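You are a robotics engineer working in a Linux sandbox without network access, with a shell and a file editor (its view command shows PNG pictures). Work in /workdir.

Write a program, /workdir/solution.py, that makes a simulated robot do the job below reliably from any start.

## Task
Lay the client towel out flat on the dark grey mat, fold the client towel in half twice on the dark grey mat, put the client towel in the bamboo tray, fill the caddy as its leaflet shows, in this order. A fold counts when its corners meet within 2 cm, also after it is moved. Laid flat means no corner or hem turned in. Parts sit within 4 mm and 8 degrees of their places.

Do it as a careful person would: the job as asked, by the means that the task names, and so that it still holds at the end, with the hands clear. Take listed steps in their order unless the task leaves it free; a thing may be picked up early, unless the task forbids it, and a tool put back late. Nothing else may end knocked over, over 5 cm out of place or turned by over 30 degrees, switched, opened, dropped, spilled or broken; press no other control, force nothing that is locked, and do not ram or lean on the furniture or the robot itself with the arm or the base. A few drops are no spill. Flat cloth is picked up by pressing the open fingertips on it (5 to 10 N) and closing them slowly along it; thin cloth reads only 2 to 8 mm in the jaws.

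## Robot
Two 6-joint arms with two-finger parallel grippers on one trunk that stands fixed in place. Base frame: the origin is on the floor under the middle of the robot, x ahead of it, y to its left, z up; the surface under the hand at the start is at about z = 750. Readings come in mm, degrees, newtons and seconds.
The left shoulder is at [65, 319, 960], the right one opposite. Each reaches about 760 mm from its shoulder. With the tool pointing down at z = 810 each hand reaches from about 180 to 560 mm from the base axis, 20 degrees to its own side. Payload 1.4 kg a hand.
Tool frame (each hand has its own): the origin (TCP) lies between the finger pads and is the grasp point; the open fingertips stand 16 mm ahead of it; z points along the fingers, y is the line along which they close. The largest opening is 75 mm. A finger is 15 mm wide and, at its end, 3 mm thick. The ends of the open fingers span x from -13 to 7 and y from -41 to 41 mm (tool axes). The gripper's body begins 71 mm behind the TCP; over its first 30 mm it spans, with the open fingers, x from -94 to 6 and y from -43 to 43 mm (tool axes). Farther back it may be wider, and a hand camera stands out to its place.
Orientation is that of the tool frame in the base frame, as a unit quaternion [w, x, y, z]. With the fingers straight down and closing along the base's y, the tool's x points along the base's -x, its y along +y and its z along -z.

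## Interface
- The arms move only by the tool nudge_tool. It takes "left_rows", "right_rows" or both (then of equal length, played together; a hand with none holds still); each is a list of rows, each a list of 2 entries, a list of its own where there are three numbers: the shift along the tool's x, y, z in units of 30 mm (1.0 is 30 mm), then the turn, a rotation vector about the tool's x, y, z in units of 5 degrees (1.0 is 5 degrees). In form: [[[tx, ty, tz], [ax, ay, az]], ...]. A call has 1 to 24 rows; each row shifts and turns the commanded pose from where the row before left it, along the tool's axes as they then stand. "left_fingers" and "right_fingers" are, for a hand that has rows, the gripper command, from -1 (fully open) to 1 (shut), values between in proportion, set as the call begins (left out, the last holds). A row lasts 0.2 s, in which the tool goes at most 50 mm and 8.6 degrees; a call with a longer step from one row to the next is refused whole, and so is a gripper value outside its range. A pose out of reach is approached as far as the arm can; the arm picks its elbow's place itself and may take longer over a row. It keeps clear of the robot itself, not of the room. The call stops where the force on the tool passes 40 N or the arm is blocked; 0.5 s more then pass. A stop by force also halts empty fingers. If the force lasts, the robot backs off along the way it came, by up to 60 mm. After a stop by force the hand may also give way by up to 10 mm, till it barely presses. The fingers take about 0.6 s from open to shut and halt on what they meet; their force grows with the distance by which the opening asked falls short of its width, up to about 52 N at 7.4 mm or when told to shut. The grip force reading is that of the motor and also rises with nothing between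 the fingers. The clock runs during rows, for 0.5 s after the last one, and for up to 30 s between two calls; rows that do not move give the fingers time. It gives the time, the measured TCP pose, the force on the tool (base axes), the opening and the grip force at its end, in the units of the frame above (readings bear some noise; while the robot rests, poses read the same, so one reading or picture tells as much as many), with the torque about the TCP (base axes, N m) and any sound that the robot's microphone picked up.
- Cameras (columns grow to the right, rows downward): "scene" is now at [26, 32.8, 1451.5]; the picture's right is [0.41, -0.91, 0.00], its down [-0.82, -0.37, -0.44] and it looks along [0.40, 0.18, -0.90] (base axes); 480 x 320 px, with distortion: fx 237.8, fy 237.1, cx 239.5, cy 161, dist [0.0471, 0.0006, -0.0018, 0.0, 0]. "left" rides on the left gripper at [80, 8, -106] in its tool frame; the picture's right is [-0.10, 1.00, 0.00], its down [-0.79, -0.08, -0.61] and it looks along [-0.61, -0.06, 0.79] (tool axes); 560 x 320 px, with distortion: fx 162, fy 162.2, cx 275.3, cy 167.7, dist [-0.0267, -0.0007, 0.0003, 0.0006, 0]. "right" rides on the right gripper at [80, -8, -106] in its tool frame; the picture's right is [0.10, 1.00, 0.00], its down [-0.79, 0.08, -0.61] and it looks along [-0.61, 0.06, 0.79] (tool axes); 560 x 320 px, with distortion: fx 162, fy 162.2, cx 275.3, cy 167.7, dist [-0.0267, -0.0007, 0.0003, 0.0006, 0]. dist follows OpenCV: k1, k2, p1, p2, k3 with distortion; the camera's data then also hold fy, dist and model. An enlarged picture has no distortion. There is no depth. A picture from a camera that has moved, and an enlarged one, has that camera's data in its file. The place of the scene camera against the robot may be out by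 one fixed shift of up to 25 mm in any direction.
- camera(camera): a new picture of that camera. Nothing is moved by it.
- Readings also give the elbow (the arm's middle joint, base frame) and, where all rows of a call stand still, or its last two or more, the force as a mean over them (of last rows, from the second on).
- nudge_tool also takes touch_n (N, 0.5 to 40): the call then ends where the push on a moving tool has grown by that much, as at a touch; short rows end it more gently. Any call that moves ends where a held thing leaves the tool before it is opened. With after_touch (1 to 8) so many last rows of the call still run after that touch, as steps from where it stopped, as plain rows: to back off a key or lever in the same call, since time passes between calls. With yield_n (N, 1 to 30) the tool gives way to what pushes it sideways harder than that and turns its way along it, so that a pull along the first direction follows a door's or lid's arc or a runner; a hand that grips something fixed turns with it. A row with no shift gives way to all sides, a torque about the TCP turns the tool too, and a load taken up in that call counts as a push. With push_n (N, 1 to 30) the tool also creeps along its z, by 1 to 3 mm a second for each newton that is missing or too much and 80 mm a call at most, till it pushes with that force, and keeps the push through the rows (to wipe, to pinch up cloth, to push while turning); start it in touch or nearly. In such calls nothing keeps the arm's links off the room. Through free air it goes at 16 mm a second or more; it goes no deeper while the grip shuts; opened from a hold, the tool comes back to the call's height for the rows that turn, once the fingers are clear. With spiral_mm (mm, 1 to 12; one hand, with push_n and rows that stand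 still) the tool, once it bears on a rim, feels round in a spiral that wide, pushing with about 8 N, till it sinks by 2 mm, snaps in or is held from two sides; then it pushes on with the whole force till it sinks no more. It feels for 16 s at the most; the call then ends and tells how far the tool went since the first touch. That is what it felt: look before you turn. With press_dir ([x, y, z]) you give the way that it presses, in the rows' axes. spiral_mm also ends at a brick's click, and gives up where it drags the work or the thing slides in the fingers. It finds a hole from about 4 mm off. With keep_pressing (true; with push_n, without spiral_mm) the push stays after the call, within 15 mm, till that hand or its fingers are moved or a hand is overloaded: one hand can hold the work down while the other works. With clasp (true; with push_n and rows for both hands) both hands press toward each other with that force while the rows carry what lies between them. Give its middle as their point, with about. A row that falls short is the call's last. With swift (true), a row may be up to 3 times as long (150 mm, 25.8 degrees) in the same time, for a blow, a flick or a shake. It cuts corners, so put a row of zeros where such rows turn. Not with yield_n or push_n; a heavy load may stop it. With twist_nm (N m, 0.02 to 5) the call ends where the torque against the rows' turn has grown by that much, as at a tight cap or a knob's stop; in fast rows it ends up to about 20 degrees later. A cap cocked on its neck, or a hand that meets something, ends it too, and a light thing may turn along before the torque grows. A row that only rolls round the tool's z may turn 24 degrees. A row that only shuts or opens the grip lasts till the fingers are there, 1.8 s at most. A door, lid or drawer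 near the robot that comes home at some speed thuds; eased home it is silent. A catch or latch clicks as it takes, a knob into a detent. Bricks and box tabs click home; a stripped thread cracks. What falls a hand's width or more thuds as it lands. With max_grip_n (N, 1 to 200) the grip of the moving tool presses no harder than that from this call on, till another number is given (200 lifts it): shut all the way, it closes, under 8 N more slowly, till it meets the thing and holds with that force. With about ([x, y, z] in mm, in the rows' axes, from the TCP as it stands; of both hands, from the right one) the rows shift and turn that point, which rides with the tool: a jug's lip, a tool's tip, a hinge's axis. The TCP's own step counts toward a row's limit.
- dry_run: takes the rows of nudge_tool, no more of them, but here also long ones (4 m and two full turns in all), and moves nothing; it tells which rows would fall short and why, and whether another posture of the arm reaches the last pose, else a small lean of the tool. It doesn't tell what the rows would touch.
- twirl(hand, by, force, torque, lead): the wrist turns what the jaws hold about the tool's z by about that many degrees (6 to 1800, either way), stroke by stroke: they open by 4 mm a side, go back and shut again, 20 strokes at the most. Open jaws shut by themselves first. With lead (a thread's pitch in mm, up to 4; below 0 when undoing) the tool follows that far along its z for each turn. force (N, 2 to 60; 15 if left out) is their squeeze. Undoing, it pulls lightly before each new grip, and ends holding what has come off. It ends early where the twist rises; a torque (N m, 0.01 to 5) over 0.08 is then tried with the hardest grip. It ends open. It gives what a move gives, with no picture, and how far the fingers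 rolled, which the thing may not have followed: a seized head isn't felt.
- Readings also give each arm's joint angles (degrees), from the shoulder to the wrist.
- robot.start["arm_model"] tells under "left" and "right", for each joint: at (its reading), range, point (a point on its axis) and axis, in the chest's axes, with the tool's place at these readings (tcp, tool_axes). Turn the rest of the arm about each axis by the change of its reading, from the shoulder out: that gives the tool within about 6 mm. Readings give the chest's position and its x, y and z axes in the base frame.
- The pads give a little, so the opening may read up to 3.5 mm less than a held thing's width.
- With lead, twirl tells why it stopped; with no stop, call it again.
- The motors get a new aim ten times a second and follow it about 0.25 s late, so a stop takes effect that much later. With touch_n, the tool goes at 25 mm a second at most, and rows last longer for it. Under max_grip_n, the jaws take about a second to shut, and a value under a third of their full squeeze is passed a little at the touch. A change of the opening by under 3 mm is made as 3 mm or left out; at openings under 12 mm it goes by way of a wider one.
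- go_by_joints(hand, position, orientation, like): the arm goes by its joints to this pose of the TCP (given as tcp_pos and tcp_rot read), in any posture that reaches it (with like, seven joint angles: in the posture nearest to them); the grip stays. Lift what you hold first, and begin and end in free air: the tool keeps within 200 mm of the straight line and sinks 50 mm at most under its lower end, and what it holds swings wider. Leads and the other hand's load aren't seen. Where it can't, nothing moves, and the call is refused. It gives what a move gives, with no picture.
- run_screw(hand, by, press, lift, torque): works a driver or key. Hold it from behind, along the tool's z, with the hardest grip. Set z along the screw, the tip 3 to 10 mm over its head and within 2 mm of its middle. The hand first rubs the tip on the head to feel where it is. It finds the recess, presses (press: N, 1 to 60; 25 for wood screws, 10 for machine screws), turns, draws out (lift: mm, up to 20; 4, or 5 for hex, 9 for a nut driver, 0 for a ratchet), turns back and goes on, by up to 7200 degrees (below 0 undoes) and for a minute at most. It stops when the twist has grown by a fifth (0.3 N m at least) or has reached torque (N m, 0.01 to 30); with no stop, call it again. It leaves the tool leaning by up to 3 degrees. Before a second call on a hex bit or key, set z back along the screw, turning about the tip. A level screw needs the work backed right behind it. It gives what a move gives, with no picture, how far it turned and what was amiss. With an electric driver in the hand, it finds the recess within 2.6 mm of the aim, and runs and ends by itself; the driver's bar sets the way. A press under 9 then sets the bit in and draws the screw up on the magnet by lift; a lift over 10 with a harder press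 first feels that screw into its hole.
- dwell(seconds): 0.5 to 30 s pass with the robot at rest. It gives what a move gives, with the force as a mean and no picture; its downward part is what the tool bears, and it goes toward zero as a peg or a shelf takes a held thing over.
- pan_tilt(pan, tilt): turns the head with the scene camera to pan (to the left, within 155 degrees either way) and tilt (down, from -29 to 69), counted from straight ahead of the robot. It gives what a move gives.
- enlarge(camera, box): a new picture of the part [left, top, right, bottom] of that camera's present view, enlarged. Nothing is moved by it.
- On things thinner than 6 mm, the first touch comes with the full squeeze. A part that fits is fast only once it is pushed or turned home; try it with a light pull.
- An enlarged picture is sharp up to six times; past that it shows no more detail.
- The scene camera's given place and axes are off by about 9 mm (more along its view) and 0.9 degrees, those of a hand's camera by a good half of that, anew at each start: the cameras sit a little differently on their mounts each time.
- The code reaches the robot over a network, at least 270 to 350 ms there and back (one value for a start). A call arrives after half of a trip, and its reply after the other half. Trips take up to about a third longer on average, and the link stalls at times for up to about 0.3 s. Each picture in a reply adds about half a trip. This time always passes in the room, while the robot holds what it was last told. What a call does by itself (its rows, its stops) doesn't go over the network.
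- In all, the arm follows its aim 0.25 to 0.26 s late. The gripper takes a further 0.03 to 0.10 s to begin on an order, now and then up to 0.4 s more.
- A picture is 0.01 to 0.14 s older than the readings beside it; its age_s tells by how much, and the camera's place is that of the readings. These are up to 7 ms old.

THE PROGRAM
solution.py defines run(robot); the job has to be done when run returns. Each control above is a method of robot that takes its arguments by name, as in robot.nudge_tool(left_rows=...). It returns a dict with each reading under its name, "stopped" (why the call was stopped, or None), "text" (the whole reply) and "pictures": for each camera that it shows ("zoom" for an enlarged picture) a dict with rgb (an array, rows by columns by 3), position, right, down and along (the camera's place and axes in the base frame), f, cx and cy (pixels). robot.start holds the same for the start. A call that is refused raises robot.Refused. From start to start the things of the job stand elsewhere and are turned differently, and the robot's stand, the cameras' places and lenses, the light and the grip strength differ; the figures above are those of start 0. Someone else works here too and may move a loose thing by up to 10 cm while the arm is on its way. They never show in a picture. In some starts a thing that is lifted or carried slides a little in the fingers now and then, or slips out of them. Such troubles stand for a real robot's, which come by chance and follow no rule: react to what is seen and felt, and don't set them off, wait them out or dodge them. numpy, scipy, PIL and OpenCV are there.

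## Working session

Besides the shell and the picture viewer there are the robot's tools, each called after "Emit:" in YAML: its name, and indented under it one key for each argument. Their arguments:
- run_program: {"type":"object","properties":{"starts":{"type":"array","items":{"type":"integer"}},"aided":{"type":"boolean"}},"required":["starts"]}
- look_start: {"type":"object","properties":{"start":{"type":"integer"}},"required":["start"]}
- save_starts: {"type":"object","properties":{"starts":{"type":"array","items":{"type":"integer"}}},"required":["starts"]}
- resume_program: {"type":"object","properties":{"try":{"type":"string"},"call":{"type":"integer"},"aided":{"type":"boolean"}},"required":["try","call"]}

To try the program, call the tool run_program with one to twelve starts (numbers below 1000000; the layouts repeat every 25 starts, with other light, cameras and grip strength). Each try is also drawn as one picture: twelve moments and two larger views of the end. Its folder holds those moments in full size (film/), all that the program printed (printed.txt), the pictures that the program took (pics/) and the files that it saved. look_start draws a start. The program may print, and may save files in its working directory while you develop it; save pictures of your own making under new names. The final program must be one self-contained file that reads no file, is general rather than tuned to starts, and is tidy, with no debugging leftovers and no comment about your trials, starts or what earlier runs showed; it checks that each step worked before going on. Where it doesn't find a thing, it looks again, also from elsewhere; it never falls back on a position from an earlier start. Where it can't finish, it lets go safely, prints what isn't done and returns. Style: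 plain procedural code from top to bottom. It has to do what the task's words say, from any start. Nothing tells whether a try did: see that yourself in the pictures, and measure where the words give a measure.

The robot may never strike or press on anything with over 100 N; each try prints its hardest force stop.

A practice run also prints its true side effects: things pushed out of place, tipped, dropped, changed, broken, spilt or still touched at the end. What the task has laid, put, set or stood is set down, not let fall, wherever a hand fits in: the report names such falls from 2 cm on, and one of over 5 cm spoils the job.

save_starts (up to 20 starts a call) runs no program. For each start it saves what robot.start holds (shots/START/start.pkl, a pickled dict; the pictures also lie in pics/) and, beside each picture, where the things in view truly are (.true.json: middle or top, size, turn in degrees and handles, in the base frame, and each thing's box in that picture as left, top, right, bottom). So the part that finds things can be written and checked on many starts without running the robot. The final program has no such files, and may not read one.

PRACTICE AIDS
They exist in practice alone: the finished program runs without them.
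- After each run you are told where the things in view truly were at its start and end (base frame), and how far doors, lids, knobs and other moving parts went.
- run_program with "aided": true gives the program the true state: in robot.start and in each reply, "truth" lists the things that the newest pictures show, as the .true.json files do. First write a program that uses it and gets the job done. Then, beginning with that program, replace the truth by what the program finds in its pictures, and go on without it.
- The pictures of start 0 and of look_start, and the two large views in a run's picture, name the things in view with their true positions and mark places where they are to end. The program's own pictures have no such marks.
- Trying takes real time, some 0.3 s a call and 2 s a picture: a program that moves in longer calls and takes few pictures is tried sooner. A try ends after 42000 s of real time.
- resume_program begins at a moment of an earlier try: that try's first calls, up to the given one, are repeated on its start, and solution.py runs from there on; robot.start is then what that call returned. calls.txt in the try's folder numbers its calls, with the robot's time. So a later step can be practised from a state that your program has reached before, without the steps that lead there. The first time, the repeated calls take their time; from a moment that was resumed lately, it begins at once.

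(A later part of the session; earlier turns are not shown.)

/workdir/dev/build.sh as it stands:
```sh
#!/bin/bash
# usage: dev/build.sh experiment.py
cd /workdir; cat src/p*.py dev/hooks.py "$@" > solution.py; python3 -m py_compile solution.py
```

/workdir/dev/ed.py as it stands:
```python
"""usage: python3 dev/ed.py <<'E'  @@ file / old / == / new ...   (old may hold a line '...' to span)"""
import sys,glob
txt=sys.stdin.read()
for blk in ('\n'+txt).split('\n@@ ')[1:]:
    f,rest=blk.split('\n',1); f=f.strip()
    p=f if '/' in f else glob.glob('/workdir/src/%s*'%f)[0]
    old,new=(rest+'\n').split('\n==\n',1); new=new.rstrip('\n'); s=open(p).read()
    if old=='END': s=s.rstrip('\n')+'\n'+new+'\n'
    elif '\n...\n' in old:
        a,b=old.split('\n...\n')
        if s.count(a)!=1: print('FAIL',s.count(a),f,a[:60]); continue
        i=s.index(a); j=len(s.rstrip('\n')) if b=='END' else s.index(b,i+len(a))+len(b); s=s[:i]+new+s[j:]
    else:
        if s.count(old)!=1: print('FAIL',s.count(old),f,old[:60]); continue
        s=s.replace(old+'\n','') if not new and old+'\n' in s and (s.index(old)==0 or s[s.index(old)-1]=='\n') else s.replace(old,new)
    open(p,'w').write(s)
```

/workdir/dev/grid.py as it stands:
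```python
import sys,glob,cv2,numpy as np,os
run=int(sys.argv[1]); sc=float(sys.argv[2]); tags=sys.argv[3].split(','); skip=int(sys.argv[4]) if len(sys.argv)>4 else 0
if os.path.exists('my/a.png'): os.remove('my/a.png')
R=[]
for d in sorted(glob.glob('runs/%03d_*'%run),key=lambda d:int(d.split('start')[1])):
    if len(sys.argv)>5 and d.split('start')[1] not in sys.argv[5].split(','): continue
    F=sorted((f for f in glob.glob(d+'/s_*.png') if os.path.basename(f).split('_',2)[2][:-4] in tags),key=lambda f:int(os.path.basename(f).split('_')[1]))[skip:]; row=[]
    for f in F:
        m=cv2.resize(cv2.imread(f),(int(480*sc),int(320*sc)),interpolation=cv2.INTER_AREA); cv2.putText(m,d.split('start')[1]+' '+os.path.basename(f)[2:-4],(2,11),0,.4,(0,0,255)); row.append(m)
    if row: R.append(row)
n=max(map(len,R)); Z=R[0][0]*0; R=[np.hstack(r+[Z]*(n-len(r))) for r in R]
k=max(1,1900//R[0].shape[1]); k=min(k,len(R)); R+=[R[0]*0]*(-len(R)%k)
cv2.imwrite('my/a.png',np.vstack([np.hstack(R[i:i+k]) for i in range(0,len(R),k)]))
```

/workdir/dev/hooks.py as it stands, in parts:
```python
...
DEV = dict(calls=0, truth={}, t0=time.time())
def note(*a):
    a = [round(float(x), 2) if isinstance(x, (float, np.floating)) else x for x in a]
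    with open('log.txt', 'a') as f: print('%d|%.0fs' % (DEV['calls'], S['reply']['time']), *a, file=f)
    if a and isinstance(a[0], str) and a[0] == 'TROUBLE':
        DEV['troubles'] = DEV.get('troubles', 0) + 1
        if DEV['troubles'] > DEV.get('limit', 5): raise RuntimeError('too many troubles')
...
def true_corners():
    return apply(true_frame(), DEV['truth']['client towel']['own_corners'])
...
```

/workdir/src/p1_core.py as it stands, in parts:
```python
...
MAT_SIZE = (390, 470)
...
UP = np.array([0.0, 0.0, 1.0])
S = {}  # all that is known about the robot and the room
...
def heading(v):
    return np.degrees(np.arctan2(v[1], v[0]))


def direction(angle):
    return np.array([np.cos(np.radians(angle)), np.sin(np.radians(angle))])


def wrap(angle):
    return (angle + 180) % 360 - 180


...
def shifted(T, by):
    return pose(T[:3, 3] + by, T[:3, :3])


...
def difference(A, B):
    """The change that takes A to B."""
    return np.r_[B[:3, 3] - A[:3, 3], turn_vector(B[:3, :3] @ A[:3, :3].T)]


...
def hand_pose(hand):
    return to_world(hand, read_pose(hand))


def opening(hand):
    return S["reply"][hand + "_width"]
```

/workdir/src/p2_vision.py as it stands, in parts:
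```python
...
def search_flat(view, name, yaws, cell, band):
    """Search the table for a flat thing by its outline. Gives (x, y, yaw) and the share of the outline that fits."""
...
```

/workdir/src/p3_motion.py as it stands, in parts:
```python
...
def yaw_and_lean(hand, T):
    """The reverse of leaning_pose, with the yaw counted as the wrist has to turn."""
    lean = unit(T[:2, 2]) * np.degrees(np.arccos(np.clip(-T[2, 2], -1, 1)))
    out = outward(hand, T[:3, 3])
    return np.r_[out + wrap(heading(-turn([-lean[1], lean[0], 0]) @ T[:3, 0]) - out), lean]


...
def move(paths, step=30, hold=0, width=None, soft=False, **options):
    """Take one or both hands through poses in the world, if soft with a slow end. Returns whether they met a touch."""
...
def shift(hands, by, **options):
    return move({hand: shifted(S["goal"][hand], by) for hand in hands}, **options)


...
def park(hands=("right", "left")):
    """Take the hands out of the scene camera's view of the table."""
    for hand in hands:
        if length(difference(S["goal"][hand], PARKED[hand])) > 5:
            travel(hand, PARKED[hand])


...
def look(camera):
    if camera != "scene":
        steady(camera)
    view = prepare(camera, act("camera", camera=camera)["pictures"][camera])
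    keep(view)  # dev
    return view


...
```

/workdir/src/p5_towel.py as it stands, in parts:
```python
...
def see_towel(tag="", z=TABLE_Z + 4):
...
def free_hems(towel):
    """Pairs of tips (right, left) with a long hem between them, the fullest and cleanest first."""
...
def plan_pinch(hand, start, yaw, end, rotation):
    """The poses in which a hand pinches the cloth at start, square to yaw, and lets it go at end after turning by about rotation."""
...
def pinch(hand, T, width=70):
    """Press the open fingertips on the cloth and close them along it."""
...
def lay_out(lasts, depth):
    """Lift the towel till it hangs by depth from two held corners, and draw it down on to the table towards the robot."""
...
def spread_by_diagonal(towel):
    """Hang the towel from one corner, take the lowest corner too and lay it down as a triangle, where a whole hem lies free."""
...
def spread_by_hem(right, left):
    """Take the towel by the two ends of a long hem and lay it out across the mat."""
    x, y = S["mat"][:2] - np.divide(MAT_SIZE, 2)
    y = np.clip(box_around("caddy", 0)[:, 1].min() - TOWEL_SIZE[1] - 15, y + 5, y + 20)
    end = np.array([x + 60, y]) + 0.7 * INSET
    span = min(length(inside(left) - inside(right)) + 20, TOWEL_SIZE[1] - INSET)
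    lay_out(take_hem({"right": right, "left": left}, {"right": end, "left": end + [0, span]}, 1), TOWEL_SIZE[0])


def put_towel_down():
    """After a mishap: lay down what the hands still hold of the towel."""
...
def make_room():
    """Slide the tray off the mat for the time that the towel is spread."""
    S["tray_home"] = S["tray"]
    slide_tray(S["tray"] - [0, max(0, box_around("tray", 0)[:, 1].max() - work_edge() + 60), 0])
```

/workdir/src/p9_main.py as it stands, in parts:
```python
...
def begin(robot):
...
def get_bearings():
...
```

View /workdir/my/a.png

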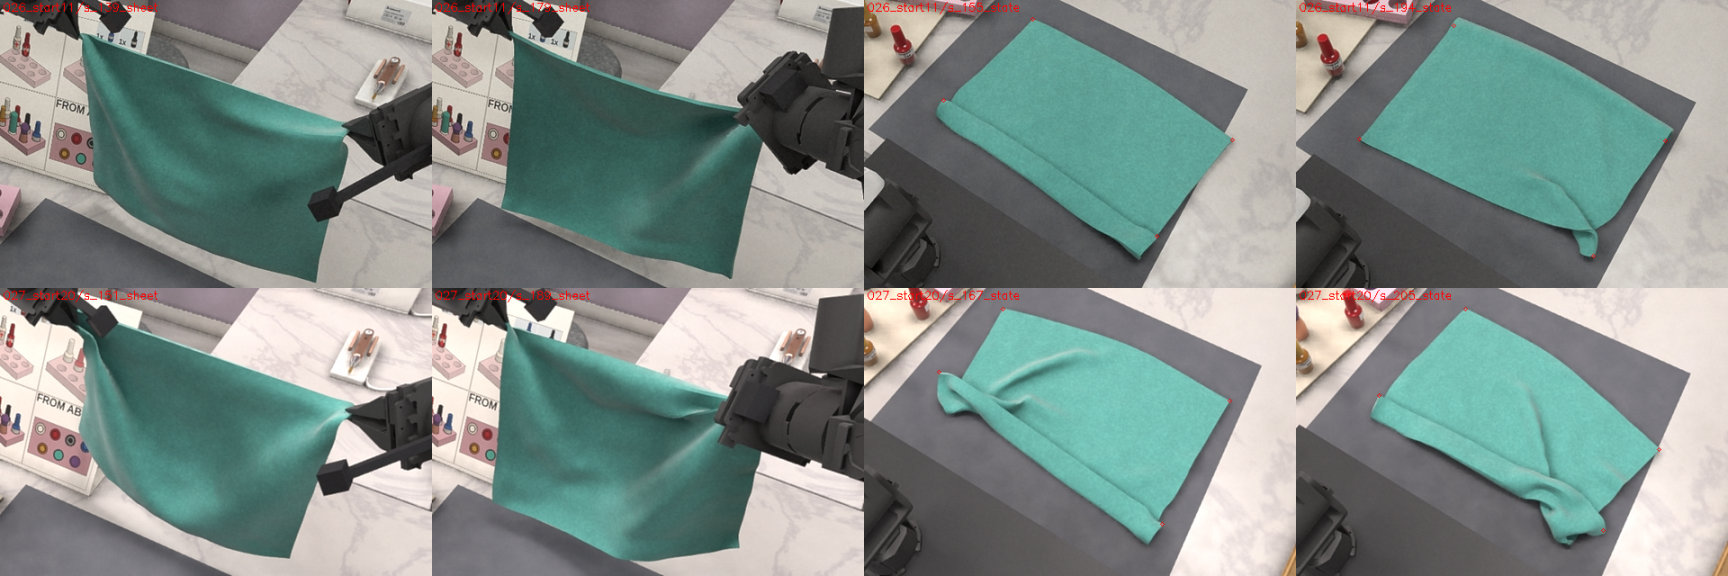

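```bash
cd /workdir && python3 dev/ed.py <<'E'
@@ p5
    shift([hand], 0, hold=3, push_n=7, press_dir=down, keep_pressing=True)
==
    shift([hand], 0, hold=3, push_n=DEV.get("push", 7), press_dir=down, keep_pressing=True)
@@ p5
    shift([hand], 0, hold=7, width=0, push_n=7, press_dir=down, max_grip_n=200)
==
    shift([hand], 0, hold=7, width=0, push_n=DEV.get("push", 7), press_dir=down, max_grip_n=200)
@@ p5
    run_in = depth + 60
==
    run_in = depth + 70
@@ p5
    way = ((run_in - 20, depth - 55), (depth - 40, depth - 70), (70, 40), (20, 17))
==
    way = (DEV.get("way", (0, 0)) + np.array([run_in - 5, depth]), (depth - 50, depth - 75), (70, 45), (20, 17 + DEV.get("zrel", 1)))
@@ p5
    move({hand: shifted(T, 12 * UP) for hand, T in lasts.items()}, step=10, soft=True)
==
    move({hand: shifted(T, max(12, DEV.get("zrel", 1)) * UP) for hand, T in lasts.items()}, step=10, soft=True)
@@ p5
DEV.get("k", 1)
==
DEV.get("k", 2)
E
cat > dev/x9.py <<'E'

import json
STY = dict(A1=(45, 14, 14, -45), A2=(45, 10, 10, -45), A3=(45, 12, 12, -85), A4=(45, 10, 10, 45), B1=(90, 15, 10, 90), B2=(90, 15, 10, -45), B3=(90, 15, 10, 140), C1=(0, 10, 12, -70))
def trial(tips, rng):
    p = dict(slack=int(rng.choice([-12, 0])), zrel=int(rng.choice([1, 10, 30])), way=int(rng.choice([0, 0, 1])), push=int(rng.choice([3, 7])), style=str(rng.choice(list(STY))))
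    DEV.update(zrel=p['zrel'], push=p['push'], way=(-15, -55) if p['way'] else (0, 0))
    phi, a, b, psi = STY[p['style']]
    x, y = S["mat"][:2] - np.divide(MAT_SIZE, 2)
    y = min(y + 5, 10)
    ends = {'right': np.array([x + 75, y + a]), 'left': np.array([x + 75, y + 392 - a + p['slack']])}
    plans = {}
    for hand, other in (("right", "left"), ("left", "right")):
        along = heading(tips[other]["at"] - tips[hand]["at"]); sg = np.sign(wrap(tips[hand]["inward"] - along))
        start = tips[hand]['at'] + a * direction(along) + b * direction(along + 90 * sg)
        plans[hand] = plan_pinch(hand, start, along + sg * phi, ends[hand], wrap(heading(ends[other] - ends[hand]) - along) + sg * (psi - phi))
        p[hand] = dict(first=yaw_and_lean(hand, plans[hand][0]).round().tolist(), last=yaw_and_lean(hand, plans[hand][1]).round().tolist(), want=float(sg * (psi - phi)), end=ends[hand].round().tolist())
    for hand in plans:
        pinch(hand, plans[hand][0]); p[hand]['shut'] = difference(plans[hand][0], hand_pose(hand))[:3].round().tolist(); p[hand]['w'] = opening(hand)
    DEV['p'] = p
    lay_out({hand: plans[hand][1] for hand in plans}, 285)
def run(robot):
    begin(robot); DEV.update(limit=9)
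    rng = np.random.default_rng(int(abs(np.sum(robot.start['pictures']['scene']['rgb'].astype(int)))))
    try:
        get_bearings(); S["board"] = search_flat(look('scene'), "board", range(-60, 61, 2), 3, 6)[0]; make_room()
        for n in range(10):
            park(); towel = see_towel('state'); p = DEV.pop('p', None)
            if p:
                p.update(corners=true_corners().round().tolist(), open=DEV['truth']['client towel']['lies_open'], call=DEV['calls']); open('trials.txt', 'a').write(json.dumps(p) + '\n')
            if n == 9 or time.time() - DEV['t0'] > 2700: break
            hems = [h for h in free_hems(towel) if h[0] > 0.3] if towel['share'] > .35 else []
            far = [h for h in hems if h[0] > 0.6 and wrap(h[1]['inward'] - heading(h[2]['at'] - h[1]['at'])) > 0]
            try:
                if towel['share'] > .7 and far: trial(dict(right=far[0][1], left=far[0][2]), rng)
                else:
                    DEV.update(zrel=8, push=7, way=(0, 0))
                    if hems: spread_by_hem(*hems[0][1:])
                    else: spread_by_diagonal(towel)
            except Failed as trouble:
                note('TROUBLE', trouble, DEV.pop('p', None), DEV.get('push')); put_towel_down()
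    except Exception:
        note(traceback.format_exc()[-400:])
E
sed -i 's/    span = min(length(inside(left) - inside(right)) + 20, TOWEL_SIZE\[1\] - INSET)/    span = min(length(inside(left) - inside(right)) + 15, TOWEL_SIZE[1] - 1.5 * INSET)/' src/p5_towel.py
dev/build.sh dev/x9.py
```

```text
(no output)
```

Emit:
run_program:
  starts: [1,3,4,6,10,14,15,18,21,23,24,5]
  aided: true

```text
start 1: the program ran to its end; ended at 873 s after 387 calls; force stops 0; side effects: towel tray was pushed out of place; picture: runs/028_start1/film.png
truly, at the start (base frame, mm): client towel middle [330.0, 221.0, 779.0], its own corners [[244.0, 164.0, 753.0], [350.0, 249.0, 753.0], [447.0, 294.0, 753.0], [231.0, 186.0, 778.0]], 19% lying open; dark grey mat top [380.0, 250.0, 750.0], turned -90.0 degrees; bamboo tray top [374.0, -22.0, 754.0], turned -83.0 degrees; manicure caddy middle [504.0, 531.0, 770.0], turned 98.0 degrees; base coat bottle middle [237.0, 513.0, 797.0], turned -139.0 degrees; cherry polish bottle middle [340.0, 447.0, 764.0], turned 1.0 degrees; top coat bottle middle [315.0, 669.0, 797.0], turned -155.0 degrees; nail prep bottle middle [372.0, 688.0, 797.0], turned -40.0 degrees; small oil bottle middle [390.0, 607.0, 797.0], turned 10.0 degrees; hand cream tube middle [476.0, 748.0, 764.0], turned 175.0 degrees; nail dusting brush middle [223.0, 581.0, 796.0], turned 89.0 degrees; bamboo tray middle [374.0, -22.0, 760.0], turned -83.0 degrees; caddy board middle [373.0, 594.0, 754.0], turned -91.0 degrees
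truly, at the end (base frame, mm): client towel middle [357.0, 216.0, 754.0], its own corners [[473.0, 9.0, 753.0], [497.0, 405.0, 753.0], [267.0, 416.0, 759.0], [252.0, 27.0, 756.0]], 84% lying open; dark grey mat top [380.0, 250.0, 750.0], turned -90.0 degrees; bamboo tray top [362.0, -229.0, 754.0], turned -83.0 degrees; manicure caddy middle [504.0, 531.0, 770.0], turned 98.0 degrees; base coat bottle middle [237.0, 513.0, 797.0], turned -139.0 degrees; cherry polish bottle middle [340.0, 447.0, 764.0], turned 1.0 degrees; top coat bottle middle [315.0, 669.0, 797.0], turned -155.0 degrees; nail prep bottle middle [372.0, 688.0, 797.0], turned -40.0 degrees; small oil bottle middle [390.0, 607.0, 797.0], turned 10.0 degrees; hand cream tube middle [476.0, 748.0, 764.0], turned 175.0 degrees; nail dusting brush middle [223.0, 581.0, 796.0], turned 89.0 degrees; bamboo tray middle [362.0, -229.0, 760.0], turned -83.0 degrees; caddy board middle [373.0, 594.0, 754.0], turned -91.0 degrees

start 3: the program ran to its end; ended at 485 s after 263 calls; force stops 0; side effects: towel tray was pushed out of place; picture: runs/028_start3/film.png
truly, at the start (base frame, mm): client towel middle [380.0, 206.0, 779.0], its own corners [[274.0, 199.0, 753.0], [409.0, 216.0, 753.0], [523.0, 185.0, 757.0], [282.0, 225.0, 776.0]], 18% lying open; dark grey mat top [380.0, 300.0, 750.0], turned -90.0 degrees; bamboo tray top [389.0, -30.0, 754.0], turned -74.0 degrees; manicure caddy middle [467.0, 676.0, 770.0], turned -7.0 degrees; base coat bottle middle [225.0, 639.0, 797.0], turned -178.0 degrees; cherry polish bottle middle [230.0, 710.0, 797.0], turned 80.0 degrees; top coat bottle middle [495.0, 565.0, 797.0], turned 56.0 degrees; nail prep bottle middle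 [276.0, 674.0, 797.0], turned 4.0 degrees; small oil bottle middle [335.0, 741.0, 797.0], turned -8.0 degrees; hand cream tube middle [223.0, 583.0, 800.0], turned 49.0 degrees; nail dusting brush middle [451.0, 509.0, 765.0], turned 9.0 degrees; bamboo tray middle [389.0, -30.0, 760.0], turned -74.0 degrees; caddy board middle [347.0, 648.0, 754.0], turned -88.0 degrees
truly, at the end (base frame, mm): client towel middle [351.0, 172.0, 757.0], its own corners [[319.0, -82.0, 754.0], [491.0, 268.0, 753.0], [250.0, 406.0, 759.0], [494.0, 121.0, 753.0]], 56% lying open; dark grey mat top [380.0, 300.0, 750.0], turned -90.0 degrees; bamboo tray top [400.0, -282.0, 754.0], turned -76.0 degrees; manicure caddy middle [467.0, 676.0, 770.0], turned -7.0 degrees; base coat bottle middle [225.0, 639.0, 797.0], turned -178.0 degrees; cherry polish bottle middle [230.0, 710.0, 797.0], turned 80.0 degrees; top coat bottle middle [495.0, 565.0, 797.0], turned 56.0 degrees; nail prep bottle middle [276.0, 674.0, 797.0], turned 4.0 degrees; small oil bottle middle [335.0, 741.0, 797.0], turned -8.0 degrees; hand cream tube middle [223.0, 583.0, 800.0], turned 49.0 degrees; nail dusting brush middle [451.0, 509.0, 765.0], turned 9.0 degrees; bamboo tray middle [400.0, -282.0, 760.0], turned -76.0 degrees; caddy board middle [347.0, 648.0, 754.0], turned -88.0 degrees

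start 4: the program ran to its end; ended at 783 s after 376 calls; force stops 0; side effects: towel tray was pushed out of place; picture: runs/028_start4/film.png
truly, at the start (base frame, mm): client towel middle [319.0, 228.0, 779.0], its own corners [[242.0, 159.0, 753.0], [334.0, 259.0, 753.0], [432.0, 321.0, 753.0], [229.0, 172.0, 777.0]], 18% lying open; dark grey mat top [380.0, 250.0, 750.0], turned -90.0 degrees; bamboo tray top [374.0, -112.0, 754.0], turned -88.0 degrees; manicure caddy middle [493.0, 626.0, 770.0], turned -67.0 degrees; base coat bottle middle [222.0, 637.0, 797.0], turned 147.0 degrees; cherry polish bottle middle [213.0, 505.0, 797.0], turned -81.0 degrees; top coat bottle middle [290.0, 663.0, 797.0], turned -84.0 degrees; nail prep bottle middle [373.0, 436.0, 764.0], turned 2.0 degrees; small oil bottle middle [286.0, 445.0, 764.0], turned -177.0 degrees; hand cream tube middle [281.0, 611.0, 800.0], turned 135.0 degrees; nail dusting brush middle [357.0, 659.0, 796.0], turned 129.0 degrees; bamboo tray middle [374.0, -112.0, 760.0], turned -88.0 degrees; caddy board middle [355.0, 600.0, 754.0], turned -90.0 degrees
truly, at the end (base frame, mm): client towel middle [336.0, 140.0, 757.0], its own corners [[196.0, -43.0, 757.0], [270.0, 306.0, 768.0], [491.0, 320.0, 753.0], [442.0, -27.0, 753.0]], 71% lying open; dark grey mat top [380.0, 250.0, 750.0], turned -90.0 degrees; bamboo tray top [372.0, -238.0, 754.0], turned -89.0 degrees; manicure caddy middle [493.0, 626.0, 770.0], turned -67.0 degrees; base coat bottle middle [222.0, 637.0, 797.0], turned 147.0 degrees; cherry polish bottle middle [267.0, 510.0, 772.0], turned -84.0 degrees; top coat bottle middle [290.0, 663.0, 797.0], turned -84.0 degrees; nail prep bottle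 middle [379.0, 437.0, 764.0], turned 2.0 degrees; small oil bottle middle [333.0, 459.0, 764.0], turned 14.0 degrees; hand cream tube middle [281.0, 611.0, 800.0], turned 135.0 degrees; nail dusting brush middle [357.0, 659.0, 796.0], turned 129.0 degrees; bamboo tray middle [372.0, -238.0, 760.0], turned -89.0 degrees; caddy board middle [355.0, 600.0, 754.0], turned -90.0 degrees

start 6: the program ran to its end; ended at 824 s after 380 calls; force stops 0; side effects: towel tray was pushed out of place; picture: runs/028_start6/film.png
truly, at the start (base frame, mm): client towel middle [346.0, 183.0, 778.0], its own corners [[265.0, 123.0, 753.0], [366.0, 211.0, 753.0], [467.0, 256.0, 753.0], [254.0, 138.0, 772.0]], 18% lying open; dark grey mat top [380.0, 250.0, 750.0], turned -90.0 degrees; bamboo tray top [316.0, -20.0, 754.0], turned -91.0 degrees; manicure caddy middle [458.0, 583.0, 770.0], turned -90.0 degrees; base coat bottle middle [248.0, 661.0, 797.0], turned -70.0 degrees; cherry polish bottle middle [301.0, 739.0, 764.0], turned -179.0 degrees; top coat bottle middle [304.0, 535.0, 797.0], turned 19.0 degrees; nail prep bottle middle [361.0, 665.0, 797.0], turned 158.0 degrees; small oil bottle middle [202.0, 504.0, 797.0], turned 48.0 degrees; hand cream tube middle [370.0, 526.0, 800.0], turned 1.0 degrees; nail dusting brush middle [348.0, 582.0, 796.0], turned -90.0 degrees; bamboo tray middle [316.0, -20.0, 760.0], turned -91.0 degrees; caddy board middle [358.0, 582.0, 754.0], turned -90.0 degrees
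truly, at the end (base frame, mm): client towel middle [435.0, 111.0, 764.0], its own corners [[260.0, 85.0, 753.0], [610.0, 117.0, 765.0], [424.0, 242.0, 772.0], [389.0, 103.0, 753.0]], 41% lying open; dark grey mat top [380.0, 250.0, 750.0], turned -90.0 degrees; bamboo tray top [314.0, -218.0, 754.0], turned -93.0 degrees; manicure caddy middle [458.0, 583.0, 770.0], turned -90.0 degrees; base coat bottle middle [248.0, 661.0, 797.0], turned -70.0 degrees; cherry polish bottle middle [301.0, 739.0, 764.0], turned -179.0 degrees; top coat bottle middle [304.0, 535.0, 797.0], turned 19.0 degrees; nail prep bottle middle [361.0, 665.0, 797.0], turned 158.0 degrees; small oil bottle middle [202.0, 504.0, 797.0], turned 48.0 degrees; hand cream tube middle [370.0, 526.0, 800.0], turned 1.0 degrees; nail dusting brush middle [348.0, 582.0, 796.0], turned -90.0 degrees; bamboo tray middle [314.0, -218.0, 760.0], turned -93.0 degrees; caddy board middle [358.0, 582.0, 754.0], turned -90.0 degrees

start 10: the program ran to its end; ended at 839 s after 391 calls; force stops 0; side effects: towel tray was pushed out of place; picture: runs/028_start10/film.png
truly, at the start (base frame, mm): client towel middle [309.0, 183.0, 777.0], its own corners [[229.0, 120.0, 753.0], [328.0, 210.0, 753.0], [427.0, 261.0, 753.0], [213.0, 136.0, 775.0]], 17% lying open; dark grey mat top [380.0, 250.0, 750.0], turned -90.0 degrees; bamboo tray top [398.0, -73.0, 754.0], turned -110.0 degrees; manicure caddy middle [461.0, 533.0, 770.0], turned 87.0 degrees; base coat bottle middle [217.0, 643.0, 797.0], turned 117.0 degrees; cherry polish bottle middle [458.0, 716.0, 764.0], turned -9.0 degrees; top coat bottle middle [214.0, 496.0, 797.0], turned -59.0 degrees; nail prep bottle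 middle [261.0, 566.0, 797.0], turned -73.0 degrees; small oil bottle middle [307.0, 670.0, 797.0], turned -111.0 degrees; hand cream tube middle [204.0, 586.0, 800.0], turned 97.0 degrees; nail dusting brush middle [361.0, 507.0, 796.0], turned -178.0 degrees; bamboo tray middle [398.0, -73.0, 760.0], turned -110.0 degrees; caddy board middle [359.0, 577.0, 754.0], turned -97.0 degrees
truly, at the end (base frame, mm): client towel middle [319.0, 201.0, 762.0], its own corners [[331.0, 37.0, 787.0], [258.0, 409.0, 756.0], [457.0, 345.0, 753.0], [307.0, -5.0, 756.0]], 47% lying open; dark grey mat top [380.0, 250.0, 750.0], turned -90.0 degrees; bamboo tray top [402.0, -274.0, 754.0], turned -111.0 degrees; manicure caddy middle [461.0, 533.0, 770.0], turned 87.0 degrees; base coat bottle middle [217.0, 643.0, 797.0], turned 117.0 degrees; cherry polish bottle middle [458.0, 716.0, 764.0], turned -9.0 degrees; top coat bottle middle [207.0, 440.0, 764.0], turned -7.0 degrees; nail prep bottle middle [261.0, 566.0, 797.0], turned -73.0 degrees; small oil bottle middle [307.0, 670.0, 797.0], turned -111.0 degrees; hand cream tube middle [204.0, 586.0, 800.0], turned 97.0 degrees; nail dusting brush middle [361.0, 507.0, 796.0], turned -178.0 degrees; bamboo tray middle [402.0, -274.0, 760.0], turned -111.0 degrees; caddy board middle [359.0, 577.0, 754.0], turned -97.0 degrees

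start 14: the program ran to its end; ended at 587 s after 273 calls; force stops 2, the hardest at 40 N; side effects: towel tray was pushed out of place; client towel is still touched; picture: runs/028_start14/film.png
truly, at the start (base frame, mm): client towel middle [292.0, 234.0, 778.0], its own corners [[223.0, 158.0, 753.0], [306.0, 264.0, 753.0], [402.0, 325.0, 753.0], [206.0, 173.0, 775.0]], 18% lying open; dark grey mat top [380.0, 300.0, 750.0], turned -90.0 degrees; bamboo tray top [384.0, -39.0, 754.0], turned -118.0 degrees; manicure caddy middle [455.0, 650.0, 770.0], turned -90.0 degrees; base coat bottle middle [224.0, 488.0, 764.0], turned 0.0 degrees; cherry polish bottle middle [287.0, 572.0, 797.0], turned 179.0 degrees; top coat bottle middle [225.0, 688.0, 797.0], turned 82.0 degrees; nail prep bottle middle [347.0, 562.0, 797.0], turned -108.0 degrees; small oil bottle middle [363.0, 645.0, 797.0], turned 28.0 degrees; hand cream tube middle [220.0, 637.0, 800.0], turned -129.0 degrees; nail dusting brush middle [290.0, 625.0, 796.0], turned -48.0 degrees; bamboo tray middle [384.0, -39.0, 760.0], turned -118.0 degrees; caddy board middle [355.0, 650.0, 754.0], turned -90.0 degrees
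truly, at the end (base frame, mm): client towel middle [614.0, 228.0, 948.0], its own corners [[571.0, 43.0, 1008.0], [616.0, 378.0, 1074.0], [598.0, 438.0, 848.0], [588.0, 56.0, 803.0]], 14% lying open; dark grey mat top [380.0, 300.0, 750.0], turned -90.0 degrees; bamboo tray top [384.0, -242.0, 754.0], turned -118.0 degrees; manicure caddy middle [455.0, 650.0, 770.0], turned -90.0 degrees; base coat bottle middle [222.0, 487.0, 764.0], turned -22.0 degrees; cherry polish bottle middle [287.0, 572.0, 797.0], turned 179.0 degrees; top coat bottle middle [225.0, 688.0, 797.0], turned 82.0 degrees; nail prep bottle middle [347.0, 562.0, 797.0], turned -108.0 degrees; small oil bottle middle [363.0, 645.0, 797.0], turned 28.0 degrees; hand cream tube middle [220.0, 637.0, 800.0], turned -129.0 degrees; nail dusting brush middle [290.0, 625.0, 796.0], turned -48.0 degrees; caddy leaflet middle [661.0, 599.0, 883.0], turned -87.0 degrees; bamboo tray middle [384.0, -242.0, 760.0], turned -118.0 degrees

start 15: the program ran to its end; ended at 863 s after 396 calls; force stops 0; side effects: towel tray was pushed out of place; picture: runs/028_start15/film.png
truly, at the start (base frame, mm): client towel middle [313.0, 223.0, 778.0], its own corners [[240.0, 147.0, 753.0], [326.0, 251.0, 753.0], [430.0, 317.0, 753.0], [229.0, 158.0, 783.0]], 19% lying open; dark grey mat top [380.0, 250.0, 750.0], turned -90.0 degrees; bamboo tray top [392.0, -67.0, 754.0], turned -117.0 degrees; manicure caddy middle [459.0, 583.0, 770.0], turned -81.0 degrees; base coat bottle middle [212.0, 706.0, 797.0], turned -126.0 degrees; cherry polish bottle middle [353.0, 546.0, 797.0], turned -92.0 degrees; top coat bottle middle [297.0, 691.0, 797.0], turned 91.0 degrees; nail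 prep bottle middle [357.0, 678.0, 797.0], turned -92.0 degrees; small oil bottle middle [204.0, 549.0, 797.0], turned 54.0 degrees; hand cream tube middle [293.0, 624.0, 800.0], turned -178.0 degrees; nail dusting brush middle [355.0, 612.0, 796.0], turned -92.0 degrees; bamboo tray middle [392.0, -67.0, 760.0], turned -117.0 degrees; caddy board middle [365.0, 611.0, 754.0], turned -92.0 degrees
truly, at the end (base frame, mm): client towel middle [325.0, 166.0, 762.0], its own corners [[409.0, 71.0, 759.0], [500.0, 308.0, 753.0], [308.0, 325.0, 759.0], [285.0, 55.0, 753.0]], 56% lying open; dark grey mat top [380.0, 250.0, 750.0], turned -90.0 degrees; bamboo tray top [391.0, -262.0, 754.0], turned -118.0 degrees; manicure caddy middle [459.0, 583.0, 770.0], turned -81.0 degrees; base coat bottle middle [212.0, 706.0, 797.0], turned -126.0 degrees; cherry polish bottle middle [353.0, 546.0, 797.0], turned -92.0 degrees; top coat bottle middle [297.0, 691.0, 797.0], turned 91.0 degrees; nail prep bottle middle [357.0, 678.0, 797.0], turned -92.0 degrees; small oil bottle middle [204.0, 549.0, 797.0], turned 54.0 degrees; hand cream tube middle [293.0, 624.0, 800.0], turned -178.0 degrees; nail dusting brush middle [355.0, 612.0, 796.0], turned -92.0 degrees; bamboo tray middle [391.0, -262.0, 760.0], turned -118.0 degrees; caddy board middle [365.0, 611.0, 754.0], turned -92.0 degrees

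start 18: the program ran to its end; ended at 888 s after 409 calls; force stops 0; side effects: towel tray was pushed out of place; picture: runs/028_start18/film.png
truly, at the start (base frame, mm): client towel middle [289.0, 141.0, 777.0], its own corners [[200.0, 86.0, 753.0], [307.0, 163.0, 753.0], [435.0, 183.0, 753.0], [191.0, 101.0, 775.0]], 18% lying open; dark grey mat top [380.0, 250.0, 750.0], turned -90.0 degrees; bamboo tray top [360.0, -52.0, 754.0], turned -104.0 degrees; manicure caddy middle [474.0, 600.0, 770.0], turned 123.0 degrees; base coat bottle middle [301.0, 656.0, 797.0], turned -130.0 degrees; cherry polish bottle middle [210.0, 536.0, 797.0], turned -76.0 degrees; top coat bottle middle [302.0, 765.0, 764.0], turned -3.0 degrees; nail prep bottle middle [334.0, 555.0, 797.0], turned -60.0 degrees; small oil bottle middle [240.0, 612.0, 797.0], turned 113.0 degrees; hand cream tube middle [284.0, 444.0, 763.0], turned 172.0 degrees; nail dusting brush middle [266.0, 558.0, 796.0], turned 9.0 degrees; bamboo tray middle [360.0, -52.0, 760.0], turned -104.0 degrees; caddy board middle [355.0, 600.0, 754.0], turned -90.0 degrees
truly, at the end (base frame, mm): client towel middle [299.0, 154.0, 761.0], its own corners [[327.0, 315.0, 753.0], [292.0, -47.0, 760.0], [337.0, -11.0, 767.0], [382.0, 331.0, 756.0]], 40% lying open; dark grey mat top [380.0, 250.0, 750.0], turned -90.0 degrees; bamboo tray top [359.0, -239.0, 754.0], turned -106.0 degrees; manicure caddy middle [474.0, 600.0, 770.0], turned 123.0 degrees; base coat bottle middle [301.0, 656.0, 797.0], turned -130.0 degrees; cherry polish bottle middle [210.0, 536.0, 797.0], turned -76.0 degrees; top coat bottle middle [302.0, 765.0, 764.0], turned -3.0 degrees; nail prep bottle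 middle [334.0, 555.0, 797.0], turned -60.0 degrees; small oil bottle middle [240.0, 612.0, 797.0], turned 113.0 degrees; hand cream tube middle [254.0, 463.0, 763.0], turned -44.0 degrees; nail dusting brush middle [266.0, 558.0, 796.0], turned 9.0 degrees; bamboo tray middle [359.0, -239.0, 760.0], turned -106.0 degrees; caddy board middle [355.0, 600.0, 754.0], turned -90.0 degrees

start 21: the program ran to its end; ended at 831 s after 389 calls; force stops 0; side effects: towel tray was pushed out of place; picture: runs/028_start21/film.png
truly, at the start (base frame, mm): client towel middle [329.0, 136.0, 778.0], its own corners [[228.0, 109.0, 753.0], [348.0, 151.0, 753.0], [470.0, 159.0, 753.0], [217.0, 133.0, 787.0]], 17% lying open; dark grey mat top [380.0, 250.0, 750.0], turned -90.0 degrees; bamboo tray top [370.0, -60.0, 754.0], turned -108.0 degrees; manicure caddy middle [507.0, 594.0, 770.0], turned -96.0 degrees; base coat bottle middle [310.0, 764.0, 764.0], turned -177.0 degrees; cherry polish bottle middle [363.0, 667.0, 797.0], turned 65.0 degrees; top coat bottle middle [311.0, 587.0, 797.0], turned 29.0 degrees; nail prep bottle middle [259.0, 508.0, 797.0], turned 95.0 degrees; small oil bottle middle [211.0, 507.0, 797.0], turned 24.0 degrees; hand cream tube middle [233.0, 656.0, 800.0], turned 45.0 degrees; nail dusting brush middle [199.0, 572.0, 796.0], turned -110.0 degrees; bamboo tray middle [370.0, -60.0, 760.0], turned -108.0 degrees; caddy board middle [355.0, 600.0, 754.0], turned -90.0 degrees
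truly, at the end (base frame, mm): client towel middle [346.0, 233.0, 754.0], its own corners [[509.0, 56.0, 757.0], [464.0, 421.0, 753.0], [186.0, 419.0, 753.0], [218.0, 35.0, 753.0]], 92% lying open; dark grey mat top [380.0, 250.0, 750.0], turned -90.0 degrees; bamboo tray top [363.0, -256.0, 754.0], turned -109.0 degrees; manicure caddy middle [507.0, 594.0, 770.0], turned -96.0 degrees; base coat bottle middle [310.0, 764.0, 764.0], turned -177.0 degrees; cherry polish bottle middle [363.0, 667.0, 797.0], turned 65.0 degrees; top coat bottle middle [311.0, 587.0, 797.0], turned 29.0 degrees; nail prep bottle middle [288.0, 465.0, 764.0], turned 46.0 degrees; small oil bottle middle [211.0, 507.0, 797.0], turned 24.0 degrees; hand cream tube middle [233.0, 656.0, 800.0], turned 45.0 degrees; nail dusting brush middle [199.0, 572.0, 796.0], turned -110.0 degrees; bamboo tray middle [363.0, -256.0, 760.0], turned -109.0 degrees; caddy board middle [355.0, 600.0, 754.0], turned -90.0 degrees

start 23: the program ran to its end; ended at 876 s after 399 calls; force stops 0; side effects: towel tray was pushed out of place; picture: runs/028_start23/film.png
truly, at the start (base frame, mm): client towel middle [359.0, 190.0, 778.0], its own corners [[267.0, 140.0, 753.0], [380.0, 215.0, 753.0], [505.0, 236.0, 753.0], [258.0, 163.0, 779.0]], 20% lying open; dark grey mat top [380.0, 250.0, 750.0], turned -90.0 degrees; bamboo tray top [393.0, -78.0, 754.0], turned -76.0 degrees; manicure caddy middle [475.0, 649.0, 770.0], turned -68.0 degrees; base coat bottle middle [195.0, 683.0, 797.0], turned -110.0 degrees; cherry polish bottle middle [332.0, 583.0, 797.0], turned 133.0 degrees; top coat bottle middle [281.0, 637.0, 797.0], turned -89.0 degrees; nail prep bottle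 middle [218.0, 604.0, 797.0], turned -74.0 degrees; small oil bottle middle [342.0, 674.0, 797.0], turned 118.0 degrees; hand cream tube middle [252.0, 554.0, 800.0], turned 67.0 degrees; nail dusting brush middle [268.0, 745.0, 765.0], turned -177.0 degrees; bamboo tray middle [393.0, -78.0, 760.0], turned -76.0 degrees; caddy board middle [350.0, 605.0, 754.0], turned -89.0 degrees
truly, at the end (base frame, mm): client towel middle [301.0, 166.0, 766.0], its own corners [[255.0, 63.0, 790.0], [244.0, 376.0, 753.0], [396.0, 159.0, 753.0], [178.0, 55.0, 754.0]], 38% lying open; dark grey mat top [380.0, 250.0, 750.0], turned -90.0 degrees; bamboo tray top [384.0, -256.0, 754.0], turned -76.0 degrees; manicure caddy middle [475.0, 649.0, 770.0], turned -68.0 degrees; base coat bottle middle [195.0, 683.0, 797.0], turned -110.0 degrees; cherry polish bottle middle [332.0, 583.0, 797.0], turned 133.0 degrees; top coat bottle middle [281.0, 637.0, 797.0], turned -89.0 degrees; nail prep bottle middle [218.0, 604.0, 797.0], turned -74.0 degrees; small oil bottle middle [342.0, 674.0, 797.0], turned 118.0 degrees; hand cream tube middle [252.0, 554.0, 800.0], turned 67.0 degrees; nail dusting brush middle [268.0, 745.0, 765.0], turned -177.0 degrees; bamboo tray middle [384.0, -256.0, 760.0], turned -76.0 degrees; caddy board middle [350.0, 605.0, 754.0], turned -89.0 degrees

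start 24: the program ran to its end; ended at 702 s after 341 calls; force stops 0; side effects: towel tray was pushed out of place; picture: runs/028_start24/film.png
truly, at the start (base frame, mm): client towel middle [314.0, 157.0, 778.0], its own corners [[212.0, 141.0, 753.0], [344.0, 170.0, 753.0], [458.0, 152.0, 753.0], [212.0, 168.0, 776.0]], 18% lying open; dark grey mat top [380.0, 250.0, 750.0], turned -90.0 degrees; bamboo tray top [395.0, -49.0, 754.0], turned -111.0 degrees; manicure caddy middle [465.0, 530.0, 770.0], turned 95.0 degrees; base coat bottle middle [206.0, 594.0, 797.0], turned 112.0 degrees; cherry polish bottle middle [282.0, 506.0, 797.0], turned -106.0 degrees; top coat bottle middle [297.0, 653.0, 797.0], turned -169.0 degrees; nail prep bottle middle [478.0, 679.0, 797.0], turned -172.0 degrees; small oil bottle middle [205.0, 541.0, 797.0], turned 40.0 degrees; hand cream tube middle [229.0, 659.0, 800.0], turned -34.0 degrees; nail dusting brush middle [400.0, 738.0, 765.0], turned -179.0 degrees; bamboo tray middle [395.0, -49.0, 760.0], turned -111.0 degrees; caddy board middle [357.0, 599.0, 754.0], turned -88.0 degrees
truly, at the end (base frame, mm): client towel middle [345.0, 220.0, 760.0], its own corners [[362.0, 50.0, 773.0], [217.0, 394.0, 754.0], [440.0, 414.0, 753.0], [438.0, 72.0, 755.0]], 58% lying open; dark grey mat top [380.0, 250.0, 750.0], turned -90.0 degrees; bamboo tray top [388.0, -277.0, 754.0], turned -112.0 degrees; manicure caddy middle [465.0, 530.0, 770.0], turned 95.0 degrees; base coat bottle middle [206.0, 594.0, 797.0], turned 112.0 degrees; cherry polish bottle middle [283.0, 507.0, 797.0], turned -106.0 degrees; top coat bottle middle [297.0, 653.0, 797.0], turned -169.0 degrees; nail prep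 bottle middle [478.0, 679.0, 797.0], turned -172.0 degrees; small oil bottle middle [205.0, 541.0, 797.0], turned 40.0 degrees; hand cream tube middle [229.0, 659.0, 800.0], turned -34.0 degrees; nail dusting brush middle [400.0, 738.0, 765.0], turned -179.0 degrees; bamboo tray middle [388.0, -277.0, 760.0], turned -112.0 degrees; caddy board middle [357.0, 599.0, 754.0], turned -88.0 degrees

start 5: the program ran to its end; ended at 847 s after 397 calls; force stops 0; side effects: towel tray was pushed out of place; picture: runs/028_start5/film.png
truly, at the start (base frame, mm): client towel middle [281.0, 161.0, 780.0], its own corners [[181.0, 144.0, 753.0], [311.0, 174.0, 753.0], [417.0, 168.0, 753.0], [174.0, 161.0, 792.0]], 18% lying open; dark grey mat top [380.0, 250.0, 750.0], turned -90.0 degrees; bamboo tray top [340.0, -19.0, 754.0], turned -80.0 degrees; manicure caddy middle [464.0, 684.0, 770.0], turned 7.0 degrees; base coat bottle middle [264.0, 700.0, 797.0], turned -6.0 degrees; cherry polish bottle middle [479.0, 529.0, 797.0], turned -80.0 degrees; top coat bottle middle [207.0, 574.0, 797.0], turned -41.0 degrees; nail prep bottle middle [428.0, 533.0, 797.0], turned -52.0 degrees; small oil bottle middle [353.0, 568.0, 797.0], turned -30.0 degrees; hand cream tube middle [200.0, 675.0, 800.0], turned 124.0 degrees; nail dusting brush middle [263.0, 515.0, 796.0], turned -93.0 degrees; bamboo tray middle [340.0, -19.0, 760.0], turned -80.0 degrees; caddy board middle [338.0, 603.0, 754.0], turned -94.0 degrees
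truly, at the end (base frame, mm): client towel middle [513.0, 94.0, 764.0], its own corners [[310.0, 114.0, 778.0], [671.0, 97.0, 767.0], [680.0, 219.0, 755.0], [468.0, -10.0, 753.0]], 38% lying open; dark grey mat top [380.0, 250.0, 750.0], turned -90.0 degrees; bamboo tray top [335.0, -229.0, 754.0], turned -81.0 degrees; manicure caddy middle [464.0, 684.0, 770.0], turned 7.0 degrees; base coat bottle middle [264.0, 700.0, 797.0], turned -6.0 degrees; cherry polish bottle middle [479.0, 529.0, 797.0], turned -80.0 degrees; top coat bottle middle [207.0, 574.0, 797.0], turned -41.0 degrees; nail prep bottle middle [428.0, 533.0, 797.0], turned -52.0 degrees; small oil bottle middle [353.0, 568.0, 797.0], turned -30.0 degrees; hand cream tube middle [200.0, 675.0, 800.0], turned 124.0 degrees; nail dusting brush middle [263.0, 515.0, 796.0], turned -93.0 degrees; buffer block middle [958.0, 150.0, 762.0], turned -110.0 degrees; bamboo tray middle [335.0, -229.0, 760.0], turned -81.0 degrees; caddy leaflet middle [732.0, 526.0, 883.0], turned -91.0 degrees; practice nail stick middle [1018.0, 270.0, 753.0], turned -170.0 degrees
```

```bash
cd /workdir; cat > dev/t1.py <<'E'
import json,glob,sys,numpy as np
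R=[]
for f in glob.glob('runs/%s_*/trials.txt'%sys.argv[1]):
    for l in open(f):
        p=json.loads(l); C=np.array(p['corners']); s=''
        for h in ('right','left'):
            e=np.array(p[h]['end']); k=np.argmin(np.linalg.norm(C[:,:2]-e,axis=1)); d=C[k]-[*e,753]
            s+=' | %s rot %4d/%4d sh %3d %3d w%4.1f c %4d %4d %3d'%(h[0],p[h]['last'][0]-p[h]['first'][0],p[h]['want'],*p[h]['shut'][:2],p[h]['w'],*d)
        R.append('%s sl%3d z%2d way%d p%d %.2f %s %s_%d'%(p['style'],p['slack'],p['zrel'],p['way'],p['push'],p['open'],s,f.split('start')[1].split('/')[0],p['call']))
print('\n'.join(sorted(R)))
E
python3 dev/t1.py 028; grep -h TROUBLE runs/028_*/log.txt | sed "s/{'slack.*'style': \('..'\).*}/\1/" | cut -d' ' -f3- | sort | uniq -c | sort -rn | cut -c1-200
```

```text
A1 sl  0 z 1 way0 p7 0.73  | r rot  -74/ -90 sh  12   6 w 6.6 c  -12  -20   1 | l rot   76/  90 sh   1   2 w 2.0 c   16  -13  23 1_275
A1 sl  0 z10 way0 p3 0.70  | r rot  -75/ -90 sh   0  -2 w 7.2 c  -57  -39   5 | l rot   85/  90 sh   1  -6 w 1.9 c   10  -55  16 4_357
A1 sl-12 z 1 way0 p7 0.70  | r rot  -83/ -90 sh  13   9 w 4.5 c  -26   -4   8 | l rot   97/  90 sh   7 -10 w 4.0 c   13    3   3 18_289
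A1 sl-12 z 1 way0 p7 0.76  | r rot  -91/ -90 sh  12   9 w 4.3 c  -16  -13   0 | l rot   59/  90 sh   8  -8 w 1.9 c   32   -3  11 15_250
A1 sl-12 z30 way0 p3 0.85  | r rot  -87/ -90 sh   2  -1 w 5.5 c   33   58   5 | l rot   93/  90 sh   0  -5 w 2.5 c  -15    1  27 18_252
A2 sl  0 z10 way1 p7 0.80  | r rot  -83/ -90 sh   2  -1 w 2.9 c  -10   -6   6 | l rot   77/  90 sh   6  -8 w 2.6 c  -13   -7  23 10_177
A2 sl  0 z10 way1 p7 0.82  | r rot  -90/ -90 sh   9   5 w 5.1 c   16  -13   6 | l rot   70/  90 sh   8  -9 w 3.5 c    5   -4  22 10_288
A2 sl-12 z10 way0 p7 0.95  | r rot  -89/ -90 sh   1  -1 w 5.0 c  -55  -13   3 | l rot   61/  90 sh  -1   0 w 2.7 c  -32  -10  12 5_329
A2 sl-12 z30 way0 p3 0.56  | r rot  -87/ -90 sh  11   3 w 7.0 c   25   25   0 | l rot   63/  90 sh   1  -2 w 1.7 c   48  -65   6 15_396
A3 sl  0 z 1 way0 p7 0.71  | r rot -122/-130 sh   0  -2 w 6.4 c    3   -1   0 | l rot   78/ 130 sh  -1   0 w 1.3 c   -7  -21   6 23_213
A3 sl  0 z 1 way0 p7 0.75  | r rot -114/-130 sh   9   6 w 3.8 c   18    3   9 | l rot   86/ 130 sh   4 -10 w 2.4 c  -31   -4  18 4_175
A3 sl  0 z10 way0 p7 0.75  | r rot -125/-130 sh  10   6 w 3.8 c  -41    8   4 | l rot  135/ 130 sh   2   1 w 3.2 c   53   10   3 10_215
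A3 sl  0 z10 way1 p3 0.77  | r rot -125/-130 sh  -1  -1 w 3.6 c   -6   -7   0 | l rot   65/ 130 sh   0   1 w 1.4 c   23   -5   3 15_358
A3 sl  0 z30 way0 p3 0.78  | r rot -125/-130 sh   1  -1 w 6.3 c   29  -17  10 | l rot   75/ 130 sh   2  -4 w 2.5 c   15  -17  16 21_209
A3 sl  0 z30 way0 p7 0.66  | r rot -126/-130 sh  11   7 w 4.6 c  -10  -13  12 | l rot   74/ 130 sh   3  -8 w 2.3 c    0    4  12 6_174
A3 sl-12 z 1 way0 p7 0.86  | r rot -107/-130 sh  12   4 w 6.2 c  -19   -6   9 | l rot   83/ 130 sh   0  -8 w 5.5 c  -25    0   4 1_205
A4 sl  0 z 1 way0 p3 0.97  | r rot   11/   0 sh   2   2 w 3.6 c  -40   -2   9 | l rot   11/   0 sh   0  -5 w 4.1 c  -49    9   0 15_210
A4 sl-12 z30 way1 p3 0.79  | r rot   14/   0 sh  -2   0 w 3.2 c    2  -20   4 | l rot   14/   0 sh  -1   0 w 2.6 c    1    5   3 10_252
B1 sl  0 z30 way1 p7 0.83  | r rot   -6/   0 sh   8  10 w 5.0 c  -11  -15  11 | l rot   -6/   0 sh  -2 -10 w 2.8 c   36   10  11 18_215
B1 sl-12 z10 way0 p3 0.84  | r rot    0/   0 sh  -3   4 w 3.4 c   32  -12   7 | l rot    0/   0 sh -12 -12 w 2.5 c   10    3  23 6_310
B1 sl-12 z30 way0 p7 0.82  | r rot   19/   0 sh   3  12 w 4.3 c   20  -18   6 | l rot   19/   0 sh  -8 -10 w 4.0 c   22   22   6 5_258
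B2 sl  0 z30 way0 p3 0.65  | r rot -128/-135 sh   7   6 w 7.0 c  -14  -33   4 | l rot  122/ 135 sh  -2  -2 w 2.4 c   20  -25   6 4_212
B2 sl-12 z10 way0 p7 0.80  | r rot -134/-135 sh   9  10 w 6.5 c  123  -55   0 | l rot  106/ 135 sh  -1 -13 w 3.4 c   10   21  16 15_175
B2 sl-12 z30 way1 p7 0.70  | r rot -136/-135 sh   3   0 w 4.6 c  -12  -16   5 | l rot  104/ 135 sh  -8 -10 w 2.6 c   48  -40   6 4_322
B3 sl  0 z10 way0 p7 0.84  | r rot   51/  50 sh   6   8 w 4.2 c  -15   -7  16 | l rot  -49/ -50 sh  -6 -13 w 4.0 c    4   13   8 6_348
B3 sl-12 z10 way0 p3 0.86  | r rot   63/  50 sh   2   6 w 4.3 c  -17  -27  31 | l rot  -37/ -50 sh  -9  -7 w 2.6 c   24   -6  17 15_289
C1 sl  0 z 1 way0 p3 0.75  | r rot  -71/ -70 sh   1   0 w 3.6 c   43  -23   2 | l rot  -71/ -70 sh   0  -1 w 2.6 c    7  -17   6 4_282
C1 sl-12 z30 way0 p7 0.80  | r rot  -68/ -70 sh  -2   3 w 3.8 c   12  -14   5 | l rot   72/  70 sh  -3   2 w 4.0 c   22   19   8 14_248
C1 sl-12 z30 way0 p7 0.86  | r rot  -71/ -70 sh   3  11 w 3.8 c    8  -23   4 | l rot   69/  70 sh  -2   4 w 5.0 c   10    9  11 14_209
     11 the left hand has no hold on the towel None 7
      9 the right hand has no hold on the towel None 7
      5 the left hand has no hold on the towel None 3
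      1 a move was stopped: stopped in row 5 (left hand): the held thing left the tool; the commanded pose is now the measured one 'B1' 3
      1 a move was stopped: stopped in row 24 (right hand): the arm was blocked; the commanded pose is now the measured one None 7
      1 a move was stopped: stopped in row 2 (right hand): the force on the tool passed its limit at 40 N (the readings are from after the stop); the commanded pose is now the measured one 'C1' 3
      1 a move was stopped: stopped in row 18 (left hand): the arm was blocked; the commanded pose is now the measured one 'C1' 7
      1 a move was stopped: stopped in row 17 (right hand): the held thing left the tool; the commanded pose is now the measured one 'A2' 7
      1 a move was stopped: stopped in row 10 (left hand): the held thing left the tool; the commanded pose is now the measured one 'A2' 3
```

```bash
cd /workdir && python3 dev/grid.py 28 0.42 state 1
```

```text
(no output)
```

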